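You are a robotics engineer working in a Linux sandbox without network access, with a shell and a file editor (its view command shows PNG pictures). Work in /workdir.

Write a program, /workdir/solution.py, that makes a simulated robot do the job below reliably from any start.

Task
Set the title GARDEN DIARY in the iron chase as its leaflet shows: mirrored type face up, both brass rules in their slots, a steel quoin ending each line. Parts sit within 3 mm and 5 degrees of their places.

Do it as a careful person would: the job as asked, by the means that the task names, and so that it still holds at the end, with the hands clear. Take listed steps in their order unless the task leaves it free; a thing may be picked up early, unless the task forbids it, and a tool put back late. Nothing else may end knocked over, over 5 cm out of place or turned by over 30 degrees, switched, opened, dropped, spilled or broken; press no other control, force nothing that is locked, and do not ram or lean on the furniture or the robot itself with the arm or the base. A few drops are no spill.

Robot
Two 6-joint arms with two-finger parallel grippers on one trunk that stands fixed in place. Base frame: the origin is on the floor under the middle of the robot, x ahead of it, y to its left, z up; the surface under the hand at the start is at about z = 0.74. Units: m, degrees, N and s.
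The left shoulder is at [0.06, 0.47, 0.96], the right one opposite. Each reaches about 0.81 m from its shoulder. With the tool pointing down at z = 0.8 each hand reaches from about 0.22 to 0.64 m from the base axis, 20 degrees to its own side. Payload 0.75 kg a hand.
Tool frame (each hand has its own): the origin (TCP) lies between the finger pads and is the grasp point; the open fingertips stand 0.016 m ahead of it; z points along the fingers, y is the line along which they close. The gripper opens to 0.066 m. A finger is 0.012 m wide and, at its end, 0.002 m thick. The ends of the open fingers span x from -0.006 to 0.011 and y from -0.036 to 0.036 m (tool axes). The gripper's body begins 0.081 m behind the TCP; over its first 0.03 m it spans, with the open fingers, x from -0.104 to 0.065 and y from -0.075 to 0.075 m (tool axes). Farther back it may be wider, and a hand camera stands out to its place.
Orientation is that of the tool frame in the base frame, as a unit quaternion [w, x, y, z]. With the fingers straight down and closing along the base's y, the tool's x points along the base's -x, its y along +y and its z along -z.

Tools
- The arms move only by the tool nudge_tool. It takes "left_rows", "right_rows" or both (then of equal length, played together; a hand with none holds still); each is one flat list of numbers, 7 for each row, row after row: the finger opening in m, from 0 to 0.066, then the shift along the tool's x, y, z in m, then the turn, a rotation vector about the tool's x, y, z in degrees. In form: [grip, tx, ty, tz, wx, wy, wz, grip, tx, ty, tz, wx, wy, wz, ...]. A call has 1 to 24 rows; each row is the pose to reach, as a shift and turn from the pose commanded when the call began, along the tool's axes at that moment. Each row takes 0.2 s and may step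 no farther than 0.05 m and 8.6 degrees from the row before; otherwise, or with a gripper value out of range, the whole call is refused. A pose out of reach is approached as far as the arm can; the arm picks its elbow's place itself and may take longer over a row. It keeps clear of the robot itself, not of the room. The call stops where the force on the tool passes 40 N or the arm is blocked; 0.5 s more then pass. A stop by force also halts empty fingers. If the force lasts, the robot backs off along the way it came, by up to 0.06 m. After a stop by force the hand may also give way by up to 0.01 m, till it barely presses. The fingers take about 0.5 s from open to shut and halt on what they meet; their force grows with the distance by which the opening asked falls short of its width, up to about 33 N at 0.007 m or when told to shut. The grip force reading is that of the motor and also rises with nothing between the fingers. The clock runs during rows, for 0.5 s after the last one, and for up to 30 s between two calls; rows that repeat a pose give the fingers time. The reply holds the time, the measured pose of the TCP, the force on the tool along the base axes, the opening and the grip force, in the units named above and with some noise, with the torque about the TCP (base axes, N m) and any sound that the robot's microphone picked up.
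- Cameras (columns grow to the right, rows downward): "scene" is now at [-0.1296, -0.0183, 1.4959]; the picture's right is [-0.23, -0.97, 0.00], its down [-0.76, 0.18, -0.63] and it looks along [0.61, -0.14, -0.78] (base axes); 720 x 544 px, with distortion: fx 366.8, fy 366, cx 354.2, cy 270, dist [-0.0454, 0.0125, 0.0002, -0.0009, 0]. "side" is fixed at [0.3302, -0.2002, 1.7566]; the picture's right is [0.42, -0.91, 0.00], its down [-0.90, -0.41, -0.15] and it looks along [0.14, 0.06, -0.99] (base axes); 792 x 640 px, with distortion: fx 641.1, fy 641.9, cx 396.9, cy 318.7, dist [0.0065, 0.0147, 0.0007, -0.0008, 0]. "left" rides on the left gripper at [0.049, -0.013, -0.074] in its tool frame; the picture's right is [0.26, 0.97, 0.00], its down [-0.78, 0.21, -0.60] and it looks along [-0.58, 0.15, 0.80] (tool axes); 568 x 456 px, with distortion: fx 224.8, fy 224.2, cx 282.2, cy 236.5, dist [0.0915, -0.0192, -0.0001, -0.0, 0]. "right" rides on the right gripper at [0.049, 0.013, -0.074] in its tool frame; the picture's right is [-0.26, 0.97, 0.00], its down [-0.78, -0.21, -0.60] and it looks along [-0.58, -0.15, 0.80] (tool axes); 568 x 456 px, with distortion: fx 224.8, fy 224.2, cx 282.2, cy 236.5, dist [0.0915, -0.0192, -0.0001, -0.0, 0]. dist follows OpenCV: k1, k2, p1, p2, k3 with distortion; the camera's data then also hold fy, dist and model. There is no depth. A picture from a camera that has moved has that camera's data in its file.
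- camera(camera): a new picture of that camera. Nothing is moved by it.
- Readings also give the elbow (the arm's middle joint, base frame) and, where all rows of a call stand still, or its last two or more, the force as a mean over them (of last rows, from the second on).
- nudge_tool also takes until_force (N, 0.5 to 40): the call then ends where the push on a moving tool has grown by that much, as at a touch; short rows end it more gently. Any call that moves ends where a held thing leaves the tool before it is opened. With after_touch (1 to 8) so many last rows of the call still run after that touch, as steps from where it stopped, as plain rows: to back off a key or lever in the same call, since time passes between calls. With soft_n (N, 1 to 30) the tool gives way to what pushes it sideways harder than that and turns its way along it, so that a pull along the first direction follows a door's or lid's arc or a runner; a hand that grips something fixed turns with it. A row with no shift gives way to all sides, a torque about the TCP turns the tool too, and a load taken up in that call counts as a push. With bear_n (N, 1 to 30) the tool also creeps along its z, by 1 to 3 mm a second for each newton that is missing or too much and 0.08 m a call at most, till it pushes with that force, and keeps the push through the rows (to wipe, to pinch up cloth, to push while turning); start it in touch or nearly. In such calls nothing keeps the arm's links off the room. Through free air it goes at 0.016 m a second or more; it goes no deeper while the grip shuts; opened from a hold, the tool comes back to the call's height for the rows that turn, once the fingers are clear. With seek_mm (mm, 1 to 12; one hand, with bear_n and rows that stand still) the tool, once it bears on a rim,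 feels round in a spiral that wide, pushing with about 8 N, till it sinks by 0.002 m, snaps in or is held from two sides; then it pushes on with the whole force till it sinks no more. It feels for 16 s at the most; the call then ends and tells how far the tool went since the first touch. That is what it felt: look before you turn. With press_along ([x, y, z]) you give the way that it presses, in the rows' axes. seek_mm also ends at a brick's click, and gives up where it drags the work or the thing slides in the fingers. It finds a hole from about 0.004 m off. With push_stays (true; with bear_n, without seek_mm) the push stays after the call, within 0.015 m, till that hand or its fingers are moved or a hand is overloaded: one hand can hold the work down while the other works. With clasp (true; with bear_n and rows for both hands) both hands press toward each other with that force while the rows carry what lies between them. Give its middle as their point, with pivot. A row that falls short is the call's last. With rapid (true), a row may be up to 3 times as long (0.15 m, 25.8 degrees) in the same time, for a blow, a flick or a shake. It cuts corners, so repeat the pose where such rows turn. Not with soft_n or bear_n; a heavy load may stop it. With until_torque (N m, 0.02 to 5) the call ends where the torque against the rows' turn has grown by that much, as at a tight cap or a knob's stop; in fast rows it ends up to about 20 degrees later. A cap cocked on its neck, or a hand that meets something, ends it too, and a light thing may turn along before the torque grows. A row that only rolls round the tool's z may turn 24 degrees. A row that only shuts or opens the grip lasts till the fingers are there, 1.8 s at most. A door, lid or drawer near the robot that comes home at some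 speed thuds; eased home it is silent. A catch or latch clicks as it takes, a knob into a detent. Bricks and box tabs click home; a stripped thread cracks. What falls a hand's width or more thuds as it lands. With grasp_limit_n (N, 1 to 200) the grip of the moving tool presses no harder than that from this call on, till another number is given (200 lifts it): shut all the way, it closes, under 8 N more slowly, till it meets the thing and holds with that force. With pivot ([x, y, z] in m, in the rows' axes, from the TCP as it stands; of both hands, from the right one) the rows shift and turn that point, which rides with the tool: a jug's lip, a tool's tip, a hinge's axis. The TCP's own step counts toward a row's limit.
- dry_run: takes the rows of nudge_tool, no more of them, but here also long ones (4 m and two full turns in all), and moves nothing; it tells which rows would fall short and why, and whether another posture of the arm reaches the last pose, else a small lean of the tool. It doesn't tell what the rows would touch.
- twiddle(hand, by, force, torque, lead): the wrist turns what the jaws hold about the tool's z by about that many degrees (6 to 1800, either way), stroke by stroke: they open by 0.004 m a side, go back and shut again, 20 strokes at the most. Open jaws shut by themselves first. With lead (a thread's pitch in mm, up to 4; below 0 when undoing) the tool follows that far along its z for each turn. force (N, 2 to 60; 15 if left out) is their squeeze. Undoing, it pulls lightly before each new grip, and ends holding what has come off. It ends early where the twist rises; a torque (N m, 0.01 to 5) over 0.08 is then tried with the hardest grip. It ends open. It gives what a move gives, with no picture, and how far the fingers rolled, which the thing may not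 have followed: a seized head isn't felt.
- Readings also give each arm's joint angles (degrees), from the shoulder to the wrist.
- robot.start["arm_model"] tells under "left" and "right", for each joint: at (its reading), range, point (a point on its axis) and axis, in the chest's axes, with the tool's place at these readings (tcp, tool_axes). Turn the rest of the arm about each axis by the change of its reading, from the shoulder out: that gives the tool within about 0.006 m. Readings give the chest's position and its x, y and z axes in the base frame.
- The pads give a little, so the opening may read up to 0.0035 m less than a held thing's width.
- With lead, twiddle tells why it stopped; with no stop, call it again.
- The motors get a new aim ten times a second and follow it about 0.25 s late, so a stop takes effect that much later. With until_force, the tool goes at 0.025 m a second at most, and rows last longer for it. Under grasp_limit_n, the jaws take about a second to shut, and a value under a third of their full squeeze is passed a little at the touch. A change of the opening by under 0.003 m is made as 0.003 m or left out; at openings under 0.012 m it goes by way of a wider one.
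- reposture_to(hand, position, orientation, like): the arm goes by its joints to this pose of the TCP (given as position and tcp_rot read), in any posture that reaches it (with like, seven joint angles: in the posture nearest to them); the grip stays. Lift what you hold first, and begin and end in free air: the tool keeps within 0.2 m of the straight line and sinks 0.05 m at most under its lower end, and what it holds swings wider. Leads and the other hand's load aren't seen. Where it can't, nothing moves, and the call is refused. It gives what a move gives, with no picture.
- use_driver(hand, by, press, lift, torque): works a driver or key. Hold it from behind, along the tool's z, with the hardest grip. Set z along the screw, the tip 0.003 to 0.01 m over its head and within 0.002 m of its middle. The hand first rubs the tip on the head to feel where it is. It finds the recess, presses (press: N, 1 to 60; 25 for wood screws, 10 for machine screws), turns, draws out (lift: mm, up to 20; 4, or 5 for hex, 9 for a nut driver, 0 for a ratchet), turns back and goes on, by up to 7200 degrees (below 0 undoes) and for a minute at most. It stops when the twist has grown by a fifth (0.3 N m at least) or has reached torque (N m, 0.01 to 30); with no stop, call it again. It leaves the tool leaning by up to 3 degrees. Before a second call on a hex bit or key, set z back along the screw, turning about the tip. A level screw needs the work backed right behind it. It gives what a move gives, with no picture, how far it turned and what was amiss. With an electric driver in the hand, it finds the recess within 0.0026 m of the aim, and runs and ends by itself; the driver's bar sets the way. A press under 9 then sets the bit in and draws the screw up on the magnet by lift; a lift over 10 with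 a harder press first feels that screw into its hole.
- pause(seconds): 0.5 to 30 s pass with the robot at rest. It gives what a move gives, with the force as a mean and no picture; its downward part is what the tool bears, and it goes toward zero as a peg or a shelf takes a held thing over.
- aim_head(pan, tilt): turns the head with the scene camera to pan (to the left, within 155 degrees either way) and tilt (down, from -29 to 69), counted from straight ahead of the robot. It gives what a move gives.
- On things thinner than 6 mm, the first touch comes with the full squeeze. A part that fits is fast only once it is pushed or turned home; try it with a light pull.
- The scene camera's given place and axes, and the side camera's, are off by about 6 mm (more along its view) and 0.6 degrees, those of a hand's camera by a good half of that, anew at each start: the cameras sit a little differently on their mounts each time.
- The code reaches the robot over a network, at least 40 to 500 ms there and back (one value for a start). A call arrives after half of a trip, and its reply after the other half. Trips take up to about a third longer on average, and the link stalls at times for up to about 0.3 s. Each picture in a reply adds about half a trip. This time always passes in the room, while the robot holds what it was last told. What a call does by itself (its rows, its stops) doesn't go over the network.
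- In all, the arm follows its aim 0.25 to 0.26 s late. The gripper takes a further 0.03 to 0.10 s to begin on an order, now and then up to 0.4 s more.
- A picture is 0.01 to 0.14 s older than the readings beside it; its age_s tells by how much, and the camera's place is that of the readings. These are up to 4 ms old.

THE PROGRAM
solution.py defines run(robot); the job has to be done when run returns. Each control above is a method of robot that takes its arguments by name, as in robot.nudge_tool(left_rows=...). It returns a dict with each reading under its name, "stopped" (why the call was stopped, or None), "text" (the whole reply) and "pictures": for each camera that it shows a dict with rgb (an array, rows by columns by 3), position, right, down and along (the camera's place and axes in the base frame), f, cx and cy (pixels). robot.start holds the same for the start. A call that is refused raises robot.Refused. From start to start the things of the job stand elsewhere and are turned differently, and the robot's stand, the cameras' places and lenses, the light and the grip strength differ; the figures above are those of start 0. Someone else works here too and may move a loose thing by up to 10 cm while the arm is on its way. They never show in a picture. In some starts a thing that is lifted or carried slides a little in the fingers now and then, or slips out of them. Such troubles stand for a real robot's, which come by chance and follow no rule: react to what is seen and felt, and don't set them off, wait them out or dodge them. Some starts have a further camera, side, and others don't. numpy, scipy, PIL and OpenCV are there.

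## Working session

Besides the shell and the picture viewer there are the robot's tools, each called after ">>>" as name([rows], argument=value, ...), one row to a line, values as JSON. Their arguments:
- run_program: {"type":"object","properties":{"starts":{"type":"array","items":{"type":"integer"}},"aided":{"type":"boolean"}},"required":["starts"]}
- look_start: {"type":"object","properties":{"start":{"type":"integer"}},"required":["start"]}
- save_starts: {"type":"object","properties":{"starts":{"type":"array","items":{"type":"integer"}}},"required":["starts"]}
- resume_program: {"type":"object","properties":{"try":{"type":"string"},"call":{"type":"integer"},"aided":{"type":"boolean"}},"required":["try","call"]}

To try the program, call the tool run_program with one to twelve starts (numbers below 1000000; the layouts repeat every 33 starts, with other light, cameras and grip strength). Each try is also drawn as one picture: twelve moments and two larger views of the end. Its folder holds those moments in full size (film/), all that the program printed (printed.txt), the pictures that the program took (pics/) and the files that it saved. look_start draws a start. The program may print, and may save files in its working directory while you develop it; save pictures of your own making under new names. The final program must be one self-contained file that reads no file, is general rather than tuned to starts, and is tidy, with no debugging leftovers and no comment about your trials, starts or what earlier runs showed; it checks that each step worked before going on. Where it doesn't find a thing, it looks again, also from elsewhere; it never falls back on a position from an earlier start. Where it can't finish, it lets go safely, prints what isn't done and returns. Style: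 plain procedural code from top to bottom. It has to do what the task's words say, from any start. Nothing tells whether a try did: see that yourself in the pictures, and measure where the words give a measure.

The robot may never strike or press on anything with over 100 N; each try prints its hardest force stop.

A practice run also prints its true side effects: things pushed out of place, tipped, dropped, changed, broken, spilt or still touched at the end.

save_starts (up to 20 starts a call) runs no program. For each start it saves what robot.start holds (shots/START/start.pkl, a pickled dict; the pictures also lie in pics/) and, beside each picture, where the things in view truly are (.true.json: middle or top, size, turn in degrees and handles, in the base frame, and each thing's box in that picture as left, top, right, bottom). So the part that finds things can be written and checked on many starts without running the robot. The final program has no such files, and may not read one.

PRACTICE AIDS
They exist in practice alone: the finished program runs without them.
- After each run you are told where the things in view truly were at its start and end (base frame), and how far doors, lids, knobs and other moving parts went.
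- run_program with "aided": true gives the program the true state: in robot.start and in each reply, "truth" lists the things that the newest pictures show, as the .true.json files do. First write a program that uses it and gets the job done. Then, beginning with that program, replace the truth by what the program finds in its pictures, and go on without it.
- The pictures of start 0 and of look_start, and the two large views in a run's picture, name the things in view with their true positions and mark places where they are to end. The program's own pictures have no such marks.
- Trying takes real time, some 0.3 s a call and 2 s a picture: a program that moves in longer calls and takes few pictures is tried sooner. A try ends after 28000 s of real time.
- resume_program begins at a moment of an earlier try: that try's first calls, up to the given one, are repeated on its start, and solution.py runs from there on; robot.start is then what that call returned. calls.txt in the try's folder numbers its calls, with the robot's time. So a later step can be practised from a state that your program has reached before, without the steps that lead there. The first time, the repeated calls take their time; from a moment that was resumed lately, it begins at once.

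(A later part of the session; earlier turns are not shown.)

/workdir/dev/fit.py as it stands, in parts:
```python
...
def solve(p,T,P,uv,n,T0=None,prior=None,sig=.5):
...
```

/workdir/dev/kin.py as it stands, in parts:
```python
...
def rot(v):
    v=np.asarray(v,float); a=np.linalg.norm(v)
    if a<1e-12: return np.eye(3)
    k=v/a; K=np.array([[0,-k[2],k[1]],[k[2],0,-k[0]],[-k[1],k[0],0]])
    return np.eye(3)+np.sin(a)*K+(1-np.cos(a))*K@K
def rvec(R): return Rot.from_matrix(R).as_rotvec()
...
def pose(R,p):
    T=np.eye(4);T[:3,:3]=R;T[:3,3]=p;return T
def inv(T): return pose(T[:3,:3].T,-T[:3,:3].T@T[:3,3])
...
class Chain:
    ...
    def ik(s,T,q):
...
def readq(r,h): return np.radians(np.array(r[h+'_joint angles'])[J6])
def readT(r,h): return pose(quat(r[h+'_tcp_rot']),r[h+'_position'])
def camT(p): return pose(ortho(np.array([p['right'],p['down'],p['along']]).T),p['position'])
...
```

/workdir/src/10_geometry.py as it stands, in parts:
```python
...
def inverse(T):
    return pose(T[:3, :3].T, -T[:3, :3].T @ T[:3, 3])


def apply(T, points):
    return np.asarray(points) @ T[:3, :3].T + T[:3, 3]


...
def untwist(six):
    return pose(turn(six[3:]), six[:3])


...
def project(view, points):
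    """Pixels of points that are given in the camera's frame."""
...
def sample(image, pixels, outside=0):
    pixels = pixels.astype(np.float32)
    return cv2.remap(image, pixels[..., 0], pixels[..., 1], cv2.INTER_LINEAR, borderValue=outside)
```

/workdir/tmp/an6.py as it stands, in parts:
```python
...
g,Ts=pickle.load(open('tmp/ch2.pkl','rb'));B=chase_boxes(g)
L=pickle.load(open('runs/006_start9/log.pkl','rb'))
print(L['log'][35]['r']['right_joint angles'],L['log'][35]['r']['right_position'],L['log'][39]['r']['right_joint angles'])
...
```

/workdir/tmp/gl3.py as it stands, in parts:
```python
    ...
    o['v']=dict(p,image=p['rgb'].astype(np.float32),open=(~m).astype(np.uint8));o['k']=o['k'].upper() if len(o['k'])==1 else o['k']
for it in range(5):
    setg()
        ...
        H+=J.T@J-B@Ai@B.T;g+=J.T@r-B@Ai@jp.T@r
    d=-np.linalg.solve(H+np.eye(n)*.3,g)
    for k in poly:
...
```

View /workdir/tmp/a.png

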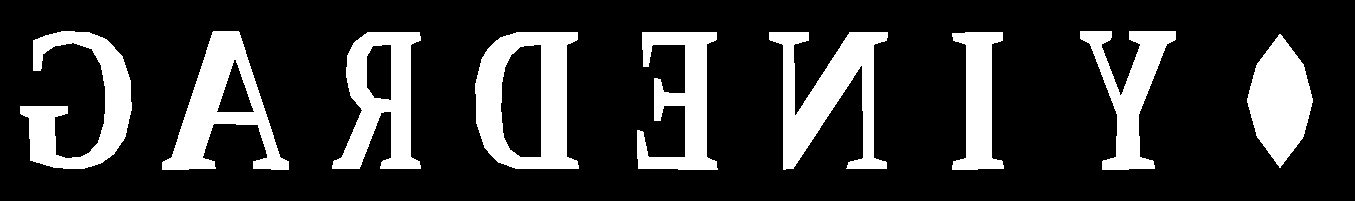

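```bash
cd /workdir && export OPENBLAS_NUM_THREADS=1 && sed -i 's/for it in range(5):/for it in range(10):/; s/d=-np.linalg.solve(H+np.eye(n)\*.3,g)/dd=np.full(n,.3);dd[-13:]=.03;d=-np.linalg.solve(H+np.diag(dd),g)/' tmp/gl3.py && python tmp/gl3.py | tail -4
cat > tmp/fi1.py <<'E'
import sys; sys.path.insert(0,'/workdir/dev')
import pickle,functools,numpy as np,cv2
from scipy.spatial.transform import Rotation
from scipy.optimize import least_squares
from kin import camT,readT
np.set_printoptions(precision=2,suppress=True,linewidth=200)
exec(open('src/10_geometry.py').read())
data=[]
for run in('008_start30','008_start8'):
    L=pickle.load(open(f'runs/{run}/log.pkl','rb'))
    for h in('left','right'):
        data.append([(h,e['pics'][0],e['r'][h+'_finger_gap'],inverse(camT(e['pics'][0]))@readT(e['r'],h)) for e in L['log'] if 'gap' in e['tag'] and e['h']==h])
for s in range(33):
    st=pickle.load(open(f'shots/{s}/start.pkl','rb'))
    for h in('left','right'): data.append([(h,st['pictures'][h],st[h+'_finger_gap'],inverse(camT(st['pictures'][h]))@readT(st,h))])
for k in(4,5): print(inverse(data[k][0][3]).round(4))
M={h:np.mean([inverse(d[0][3]) for d in data[4:] if d[0][0]==h],0) for h in('left','right')};print(M['left'].round(4).tolist(),M['right'].round(4).tolist(),np.std([inverse(d[0][3]) for d in data[4:] if d[0][0]=='left'],0).round(4).tolist())
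pickle.dump([[(h,{k:v for k,v in p.items() if k!='truth'},g,T) for h,p,g,T in d] for d in data],open('tmp/fing.pkl','wb'))
ims=[]
for d in data[:4]:
    h,p,g,T=d[0]
    im=cv2.resize((255*(p['rgb'][:,:,::-1]/255.)**.6).astype(np.uint8),None,fx=3,fy=3,interpolation=cv2.INTER_CUBIC)
    for s in(-1,1):
        for x in(-.006,.006):
            u=project(p,apply(T,np.array([x,s*g/2,.016])));cv2.circle(im,tuple(((u+.5)*3).astype(int)),3,(0,0,255),-1)
    ims.append(im[400:850,400:1300])
cv2.imwrite('tmp/a.png',np.vstack([np.hstack(ims[:2]),np.hstack(ims[2:])]))
E
python tmp/fi1.py
```

```text
6 0.982 0.114 {'G': 24.35, 'A': 27.54, 'R': 19.85, 'D': 22.9, 'E': 18.32, 'N': 26.08, 'I': 12.93, 'Y': 21.56, 'leaf': 16.94} 0.02019444135638581 0.002282624507706099 0.0023884329133266754
7 0.982 0.112 {'G': 24.36, 'A': 27.53, 'R': 19.85, 'D': 22.88, 'E': 18.33, 'N': 26.1, 'I': 12.92, 'Y': 21.54, 'leaf': 16.94} 0.020008043001653496 0.002288061688494052 0.002441269157903544
8 0.981 0.112 {'G': 24.37, 'A': 27.52, 'R': 19.86, 'D': 22.88, 'E': 18.34, 'N': 26.08, 'I': 12.91, 'Y': 21.52, 'leaf': 16.95} 0.019828899486422823 0.0022914062252612434 0.0024581824031745638
9 0.981 0.11 {'G': 24.39, 'A': 27.52, 'R': 19.86, 'D': 22.86, 'E': 18.34, 'N': 26.1, 'I': 12.9, 'Y': 21.51, 'leaf': 16.94} 0.019688639064989855 0.002298325891682121 0.0024894345375967965
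[[ 0.26 -0.78 -0.58  0.05]
 [ 0.97  0.2   0.15 -0.01]
 [-0.   -0.6   0.8  -0.07]
 [ 0.    0.    0.    1.  ]]
[[-0.26 -0.78 -0.58  0.05]
 [ 0.97 -0.21 -0.15  0.01]
 [-0.   -0.59  0.8  -0.08]
 [ 0.    0.    0.    1.  ]]
[[0.2564, -0.7757, -0.5766, 0.0485], [0.9666, 0.2057, 0.1531, -0.0131], [-0.0001, -0.5966, 0.8025, -0.0731], [0.0, 0.0, 0.0, 1.0]] [[-0.2562, -0.7758, -0.5766, 0.0491], [0.9666, -0.2053, -0.1534, 0.0131], [0.0007, -0.5966, 0.8025, -0.075], [0.0, 0.0, 0.0, 1.0]] [[0.001, 0.0006, 0.0007, 0.0002], [0.0003, 0.0011, 0.001, 0.0002], [0.0011, 0.0007, 0.0005, 0.0002], [0.0, 0.0, 0.0, 0.0]]
```

View /workdir/tmp/a.png

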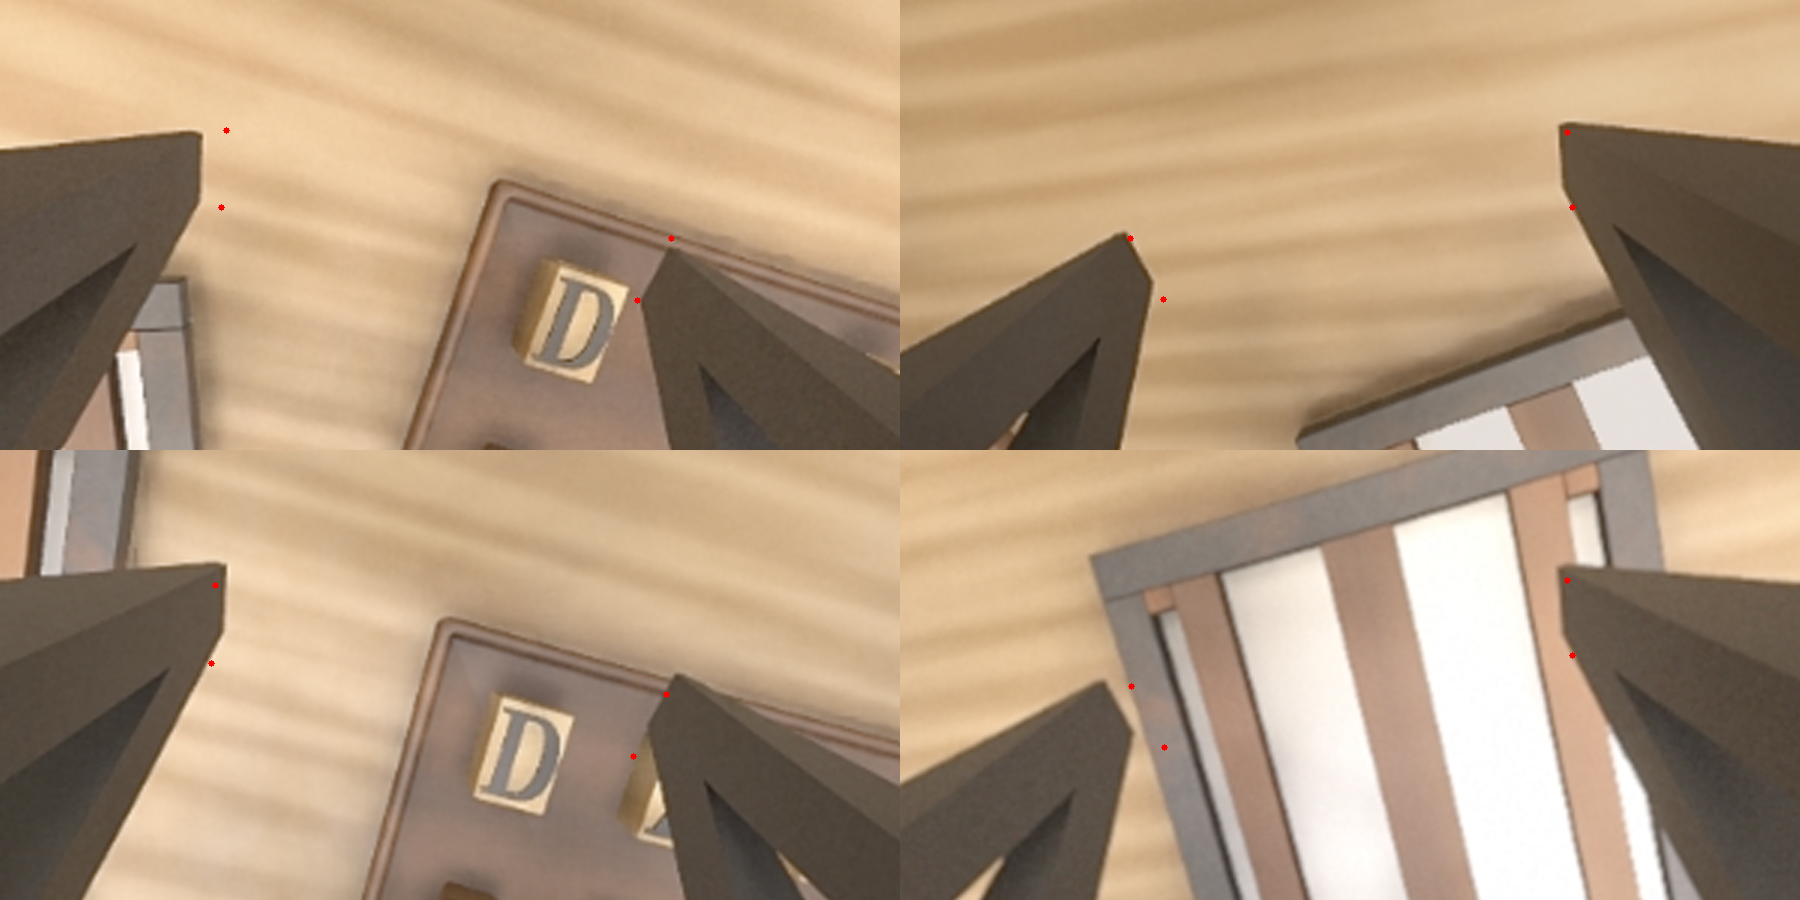

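```bash
cd /workdir && export OPENBLAS_NUM_THREADS=1 && cat > tmp/fi2.py <<'E'
import sys; sys.path.insert(0,'/workdir/dev')
import pickle,functools,numpy as np,cv2
from scipy.spatial.transform import Rotation
from scipy.optimize import least_squares
from scipy.ndimage import gaussian_filter1d
np.set_printoptions(precision=2,suppress=True,linewidth=200)
exec(open('src/10_geometry.py').read())
data=pickle.load(open('tmp/fing.pkl','rb'))
# tip: xa xb z t ; base(z=-.010): xc xd(inner +x) xe t2
g=np.array([-.005,.005,.016,.002,-.010,.012,.012,.010])
def verts(g,s,gap):
    xa,xb,z,t,xc,xd,xe,t2=g;zb=-.010
    V=np.array([[xc,0,zb],[xa,0,z],[xb,0,z],[xb,t,z],[xe,t2,zb]]);V[:,1]=s*(V[:,1]+gap/2);return V
def pts(g,s,gap):
    V=verts(g,s,gap);P=[];D=[]
    for a,b,ts in((0,1,np.linspace(.05,.92,10)),(1,2,np.linspace(.25,.75,6)),(4,3,np.linspace(.3,.92,10))):
        P+=[V[a]+(V[b]-V[a])*t for t in ts];D+=[V[b]-V[a]]*len(ts)
    return np.array(P),np.array(D),V.mean(0)
def meas(p,T,g,gap,W):
    out=[];im=np.log(cv2.GaussianBlur(p['rgb'].astype(np.float32).max(2),(0,0),.7)+40)
    im2=cv2.GaussianBlur(p['rgb'].astype(np.float32).max(2)**2,(0,0),.7)
    for s in(-1,1):
        P,D,c=pts(g,s,gap);uv=project(p,apply(T,P));t=project(p,apply(T,P+D*.01))-uv;t/=np.linalg.norm(t,axis=1)[:,None];n=np.c_[-t[:,1],t[:,0]]
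        n*=np.sign(((uv-project(p,apply(T,c)))*n).sum(1))[:,None]
        o=np.arange(-W,W+.1,.25);pr=sample(im if W>3 else im2,uv[:,None]+o[None,:,None]*n[:,None]);gr=gaussian_filter1d(pr,2,axis=1,order=1);j=gr.argmax(1)
        ok=(j>0)&(j<len(o)-1)&(sample(im,(uv+(o[j]+3)[:,None]*n)[None])[0]-sample(im,(uv+(o[j]-3)[:,None]*n)[None])[0]>.45)
        out.append((uv+o[j][:,None]*n,n*ok[:,None]))
    return out
E=[np.zeros(6) for d in data]
def res(d,ms,e,g):
    r=[]
    for (h,p,gap,T),m in zip(d,ms):
        for s,(uv,n) in zip((-1,1),m): r.append(((project(p,apply(untwist(e)@T,pts(g,s,gap)[0]))-uv)*n).sum(1))
    return np.concatenate(r)
sig=np.array([.003,.003,.004,.005,.005,.005])
for W in(16,12,8,5,3,3):
    H=np.zeros((8,8));b=np.zeros(8);st=[];rr=[]
    for d,e in zip(data,E):
        ms=[meas(p,untwist(e)@T,g,gap,W) for h,p,gap,T in d]
        for it in range(4):
            r=res(d,ms,e,g);Je=np.stack([(res(d,ms,e+x,g)-r)/1e-5 for x in np.eye(6)*1e-5],1)
            s=max(.7,W/5);w=1/(1+(r/s)**2)/s;A=(Je*w[:,None]).T@(Je*w[:,None])+np.diag(1/sig**2);ge=Je.T@(w*w*r)+e/sig**2
            if it<3: e-=np.linalg.solve(A,ge)
        Jg=np.stack([(res(d,ms,e,g+x)-r)/1e-5 for x in np.eye(8)*1e-5],1)*w[:,None];B=Jg.T@(Je*w[:,None]);Ai=np.linalg.inv(A)
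        H+=Jg.T@Jg-B@Ai@B.T;b+=Jg.T@(w*r)-B@Ai@ge;st.append((Ai,ge,B));rr.append(np.median(np.abs(r[r!=0])))
    dg=-np.linalg.solve(H+np.eye(8)*1e4,b);g+=dg
    for e,(Ai,ge,B) in zip(E,st): e-=Ai@(ge+B.T@dg)
    print(W,g*1000,np.array(rr[:4]),np.median(rr),flush=True)
E=np.array(E);print(E[:4]*1000,E.mean(0)*1000,E.std(0)*1000,np.abs(E).max(0)*1000,E[4::2].mean(0)*1000,E[5::2].mean(0)*1000,E[4+19]*1000,E[4+60:4+62]*1000,E[4+16:4+18]*1000)
ims=[]
for d,e in list(zip(data,E))[:2]:
  for h,p,gap,T in(d[0],d[3],d[5]):
    im=cv2.resize((255*(p['rgb'][:,:,::-1]/255.)**.6).astype(np.uint8),None,fx=2,fy=2,interpolation=cv2.INTER_CUBIC)
    for s in(-1,1):
        for u in project(p,apply(untwist(e)@T,pts(g,s,gap)[0])):cv2.circle(im,tuple(((u+.5)*2).astype(int)),1,(0,0,255),-1)
    ims.append(im[250:650,250:880])
cv2.imwrite('tmp/a.png',np.vstack([np.hstack(ims[:3]),np.hstack(ims[3:])]))
pickle.dump((g,E),open('tmp/fi2.pkl','wb'))
E
time python tmp/fi2.py
```

```text
16 [-1.09  8.88 15.12  0.87 -5.73 12.   14.34 10.69] [0.57 0.49 0.91 1.45] 0.5783088489867027
12 [-0.77  9.13 15.26  0.8  -5.38 12.   14.4  11.25] [0.59 0.35 0.72 0.41] 0.3085639706027336
8 [-0.75  9.11 15.32  0.79 -5.45 12.   14.35 11.39] [0.4  0.25 0.64 0.29] 0.2560468964875596
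5 [-0.71  9.06 15.36  0.9  -5.61 12.   14.35 11.41] [0.37 0.24 0.59 0.26] 0.232406933712893
3 [-0.99  9.09 16.01  0.81 -5.92 12.   14.45 11.62] [0.36 0.22 0.58 0.28] 0.25667238462763275
3 [-1.04  9.08 16.    0.87 -6.13 12.   14.45 11.63] [0.32 0.24 0.6  0.25] 0.22500367556260892
[[-2.11  3.   -2.75 -3.25  0.51 -0.9 ]
 [-0.3   0.62  2.46 -2.75  0.56 -4.69]
 [-0.21 -0.15  1.23 -0.54  1.44 -6.92]
 [-1.54  1.05 -2.11 -3.1  -2.5  -2.95]] [-0.19 -0.06 -0.06 -0.5   0.1  -0.68] [1.97 1.83 3.61 1.07 1.63 3.92] [5.3  4.99 9.67 3.25 3.47 8.92] [-0.41 -0.17  0.94 -0.42  1.44  1.08] [ 0.13 -0.09 -1.03 -0.36 -1.22 -2.05] [-3.11 -3.16  0.1  -0.04 -0.64  0.84] [[-2.46  3.29 -2.51 -2.5   1.15  0.75]
 [ 0.07  0.9   3.34 -0.1  -1.21 -1.45]] [[-0.49 -0.03  1.31  0.41  2.19 -5.68]
 [-1.44  1.19 -2.04 -1.15 -1.79 -3.81]]
real	0m15.336s
user	0m15.274s
sys	0m0.060s
```

View /workdir/tmp/a.png

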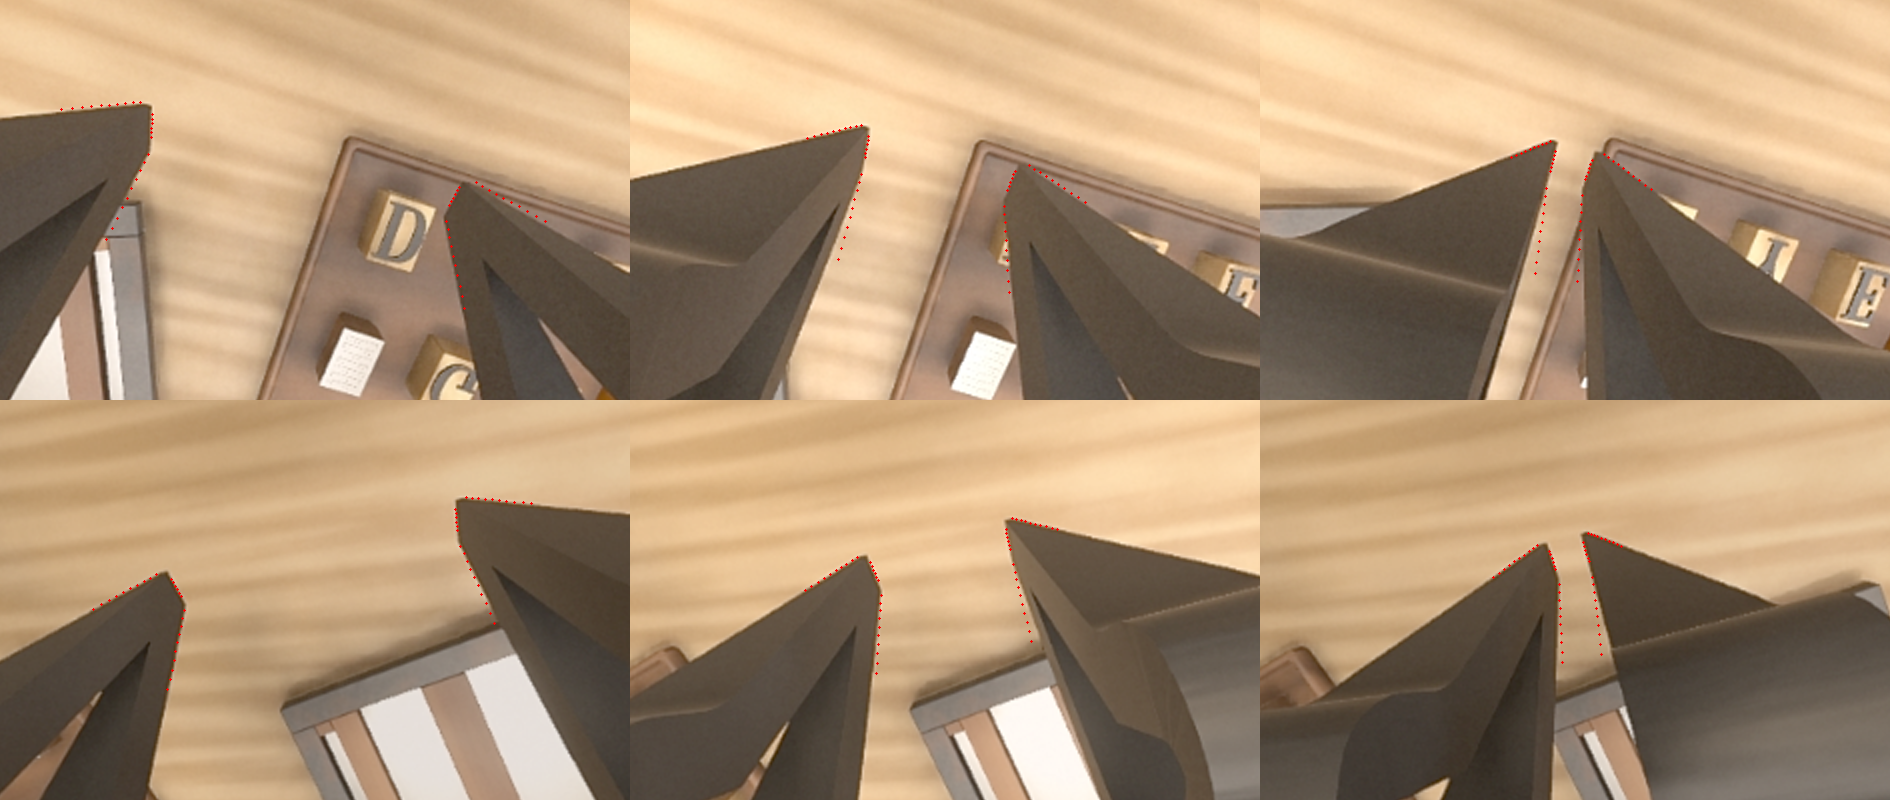

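```bash
cd /workdir && export OPENBLAS_NUM_THREADS=1 && python - <<'E'
s=open('tmp/fi2.py').read()
s=s.replace("g=np.array([-.005,.005,.016,.002,-.010,.012,.012,.010])","g=np.array([-.001,.009,.016,.001,-.007,.001,.0145,.0116,0.])")
s=s.replace("xa,xb,z,t,xc,xd,xe,t2=g","xa,xb,z,t,xc,yi,xe,t2,y0=g").replace("[[xc,0,zb],[xa,0,z],[xb,0,z]","[[xc,yi,zb],[xa,y0,z],[xb,y0,z]")
s=s.replace("np.zeros((8,8));b=np.zeros(8)","np.zeros((9,9));b=np.zeros(9)").replace("np.eye(8)","np.eye(9)").replace("(16,12,8,5,3,3)","(16,12,8,5,3,3,3,3)")
open('tmp/fi2.py','w').write(s)
E
python tmp/fi2.py
```

```text
16 [-0.7   8.98 15.24  1.48 -8.71  1.84 14.08 12.49 -0.06] [0.46 0.28 0.67 0.45] 0.3123531652095056
12 [-0.85  8.88 15.28  1.68 -9.42  2.26 14.   12.6   0.02] [0.32 0.21 0.39 0.25] 0.19819412043837373
8 [-0.94  8.79 15.44  1.78 -9.69  2.39 13.94 12.8   0.07] [0.25 0.04 0.41 0.21] 0.1515343029752921
5 [-0.94  8.74 15.45  1.88 -9.74  2.41 13.94 12.79  0.07] [0.25 0.04 0.34 0.23] 0.11752468858811986
3 [ -1.09   8.84  15.79   1.93 -10.08   2.38  14.04  13.    -0.05] [0.26 0.15 0.38 0.24] 0.18689183297136888
3 [ -1.07   8.88  15.64   1.95 -10.06   2.36  14.06  12.93  -0.08] [0.23 0.02 0.31 0.22] 0.04746763771582302
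3 [ -1.05   8.9   15.59   1.96 -10.04   2.34  14.07  12.89  -0.09] [0.25 0.01 0.28 0.24] 0.03796167810579867
3 [ -1.05   8.9   15.58   1.97 -10.01   2.32  14.09  12.84  -0.1 ] [0.25 0.01 0.26 0.25] 0.03436125794335125
[[-2.04  3.27 -2.25 -1.38 -0.89 -1.41]
 [-0.68  0.9   2.63 -0.57  3.82 -1.39]
 [-0.19 -0.02  1.79  0.91  1.39 -5.91]
 [-1.79  1.18 -1.96 -2.4  -0.56  0.7 ]] [-0.16  0.01  0.02  0.09 -0.21 -0.49] [1.98 1.86 3.84 0.95 1.04 3.34] [5.64 5.03 9.87 2.4  3.82 9.15] [-0.06 -0.19  1.28  0.15 -0.45 -0.57] [-0.14  0.04 -1.25  0.15 -0.11 -0.22] [-3.25 -2.8  -0.69  0.48 -0.95 -0.11] [[-1.99  3.45 -2.25 -0.9  -2.03 -0.93]
 [-0.25  1.01  3.32  0.14  0.65 -0.21]] [[-0.09  0.06  1.33  1.14 -0.64 -7.4 ]
 [-1.82  1.25 -1.85 -0.18  0.74 -0.33]]
```

View /workdir/tmp/a.png

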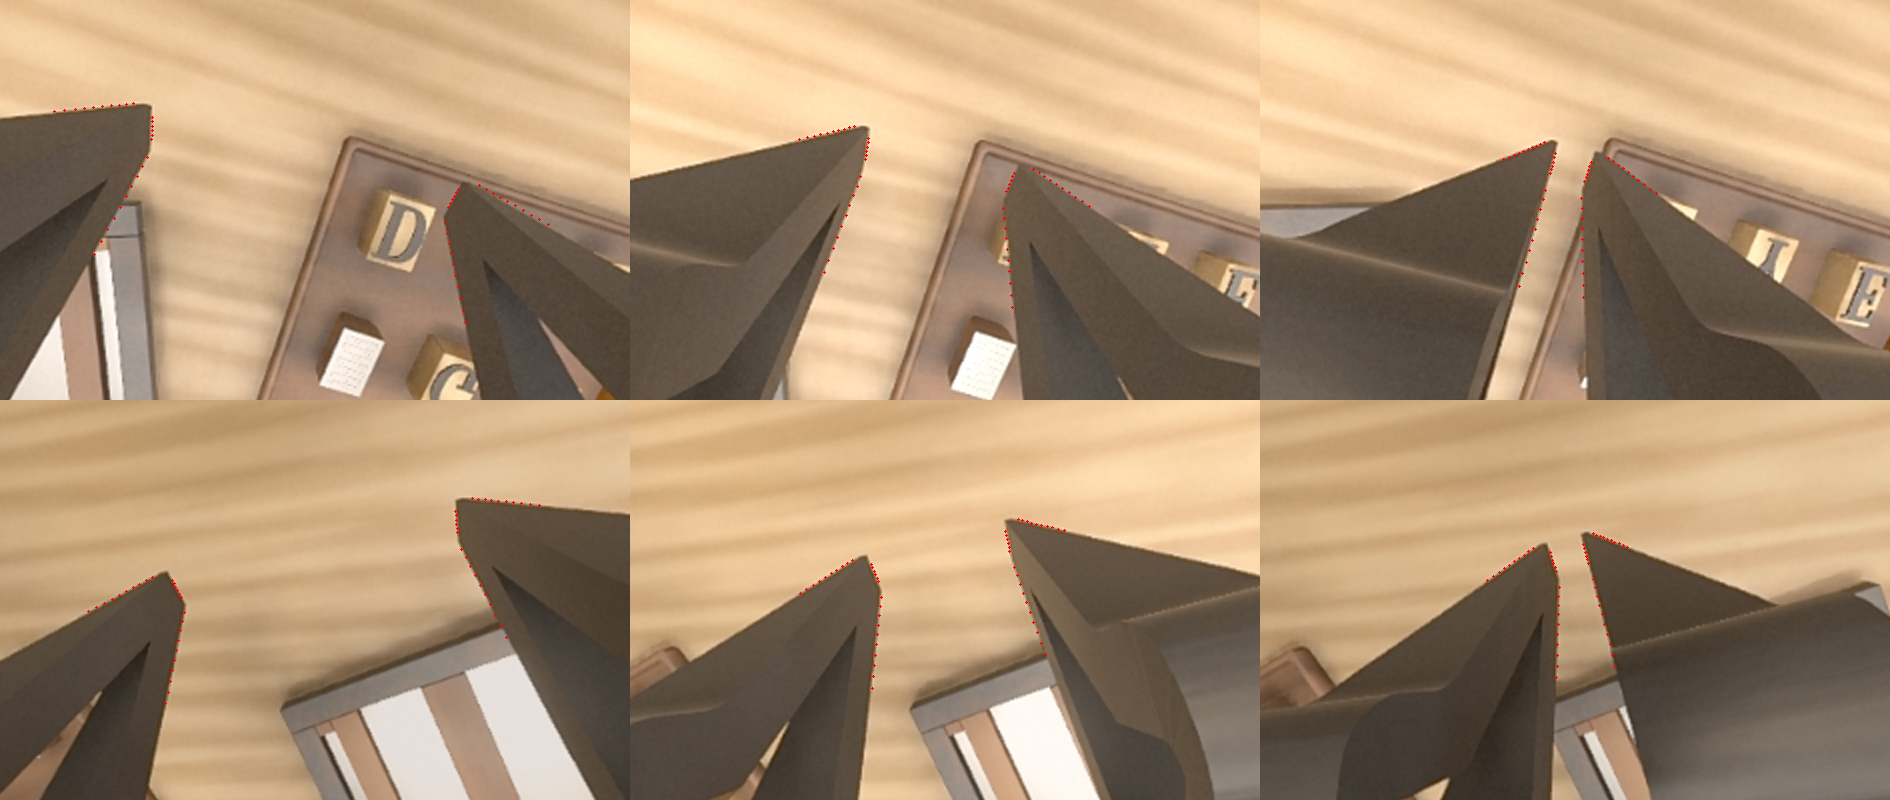

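```bash
cd /workdir && export OPENBLAS_NUM_THREADS=1
cat > tmp/pl1.py <<'E'
import sys; sys.path.insert(0,'/workdir/dev')
from kin import *; import pickle
import matplotlib; matplotlib.use('Agg'); import matplotlib.pyplot as plt
fig,ax=plt.subplots(2,6,figsize=(20,8))
for run,mk in(('008_start30','o'),('008_start8','x'),('006_start9','+')):
    L=pickle.load(open(f'runs/{run}/log.pkl','rb'))
    for hi,h in enumerate(('left','right')):
        C=Chain(L['start'],h);prev=None
        for e in L['log']:
            if e['h']!=h: continue
            q=C.ik(readT(e['r'],h),readq(e['r'],h));qc=C.ik(e['cmd'],q)
            if prev is not None:
                D=inv(e['cmd'])@prev;d=qc-C.ik(e['cmd']@pose(rot(rvec(D[:3,:3])*.15),D[:3,3]*.15),qc)
                r=np.linalg.norm(e['cmd'][:2,3]-C.pt[0,:2])
                for j in range(6):
                    if abs(np.degrees(d[j]))>.3: ax[hi,j].plot(r,np.degrees(q-qc)[j],mk,c='r' if d[j]>0 else 'b')
            prev=e['cmd']
plt.tight_layout();plt.savefig('tmp/a.png',dpi=80)
E
python tmp/pl1.py
```

```text
Traceback (most recent call last):
  File "/workdir/tmp/pl1.py", line 3, in <module>
    import matplotlib; matplotlib.use('Agg'); import matplotlib.pyplot as plt
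    ^^^^^^^^^^^^^^^^^
ModuleNotFoundError: No module named 'matplotlib'
```

View /workdir/tmp/a.png

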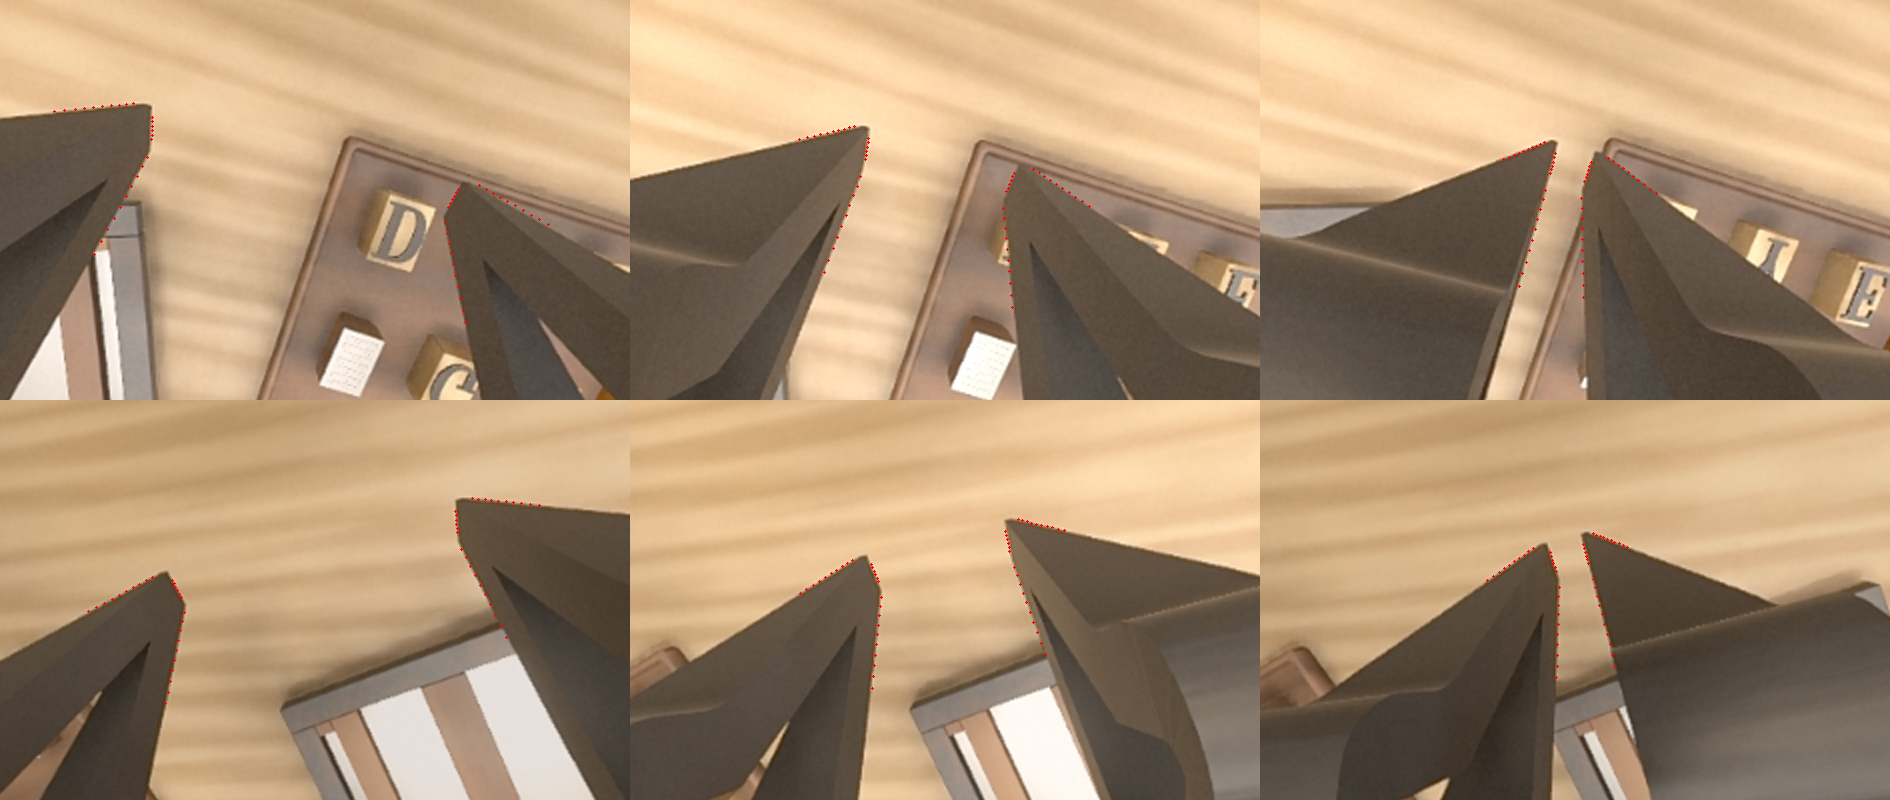

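```bash
cd /workdir && export OPENBLAS_NUM_THREADS=1 && cat > dev/plot.py <<'E'
import numpy as np,cv2
def panel(series,title='',W=320,H=300,xr=None,yr=None):
    im=np.full((H,W,3),255,np.uint8);A=np.vstack([np.c_[x,y] for x,y,*_ in series if len(x)])
    x0,x1=xr or(A[:,0].min(),A[:,0].max()+1e-9);y0,y1=yr or(A[:,1].min(),A[:,1].max()+1e-9)
    P=lambda x,y:(int(40+(x-x0)/(x1-x0)*(W-50)),int(H-20-(y-y0)/(y1-y0)*(H-40)))
    for t in np.linspace(y0,y1,7): cv2.line(im,P(x0,t),P(x1,t),(225,)*3);cv2.putText(im,'%.2f'%t,(0,P(x0,t)[1]+4),0,.35,(0,0,0))
    for t in np.linspace(x0,x1,5): cv2.putText(im,'%.2f'%t,(P(t,y0)[0]-15,H-5),0,.35,(0,0,0))
    for x,y,c,m in series:
        if m=='-': cv2.polylines(im,[np.array([P(a,b) for a,b in zip(x,y)])],False,c)
        else:
            for a,b in zip(x,y): cv2.drawMarker(im,P(a,b),c,m,6)
    cv2.putText(im,title,(50,12),0,.45,(0,0,0));return im
E
python - <<'E'
s=open('/workdir/tmp/pl1.py').read()
s=s.replace("import matplotlib; matplotlib.use('Agg'); import matplotlib.pyplot as plt","from plot import *").replace("fig,ax=plt.subplots(2,6,figsize=(20,8))","S={(h,j):[] for h in(0,1) for j in range(6)}")
s=s.replace("'o')","4)").replace("'x')","1)").replace("'+')","0)").replace("ax[hi,j].plot(r,np.degrees(q-qc)[j],mk,c='r' if d[j]>0 else 'b')","S[hi,j].append(([r],[np.degrees(q-qc)[j]],(0,0,255) if d[j]>0 else (255,0,0),mk))")
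s=s.replace("plt.tight_layout();plt.savefig('tmp/a.png',dpi=80)","cv2.imwrite('tmp/a.png',np.vstack([np.hstack([panel(S[h,j],f'hand{h} j{j}',yr=(-.6,3) if j==1 else(-1.2,1.2)) for j in range(6)]) for h in(0,1)]))")
open('/workdir/tmp/pl1.py','w').write(s)
E
python tmp/pl1.py
```

```text
(no output)
```

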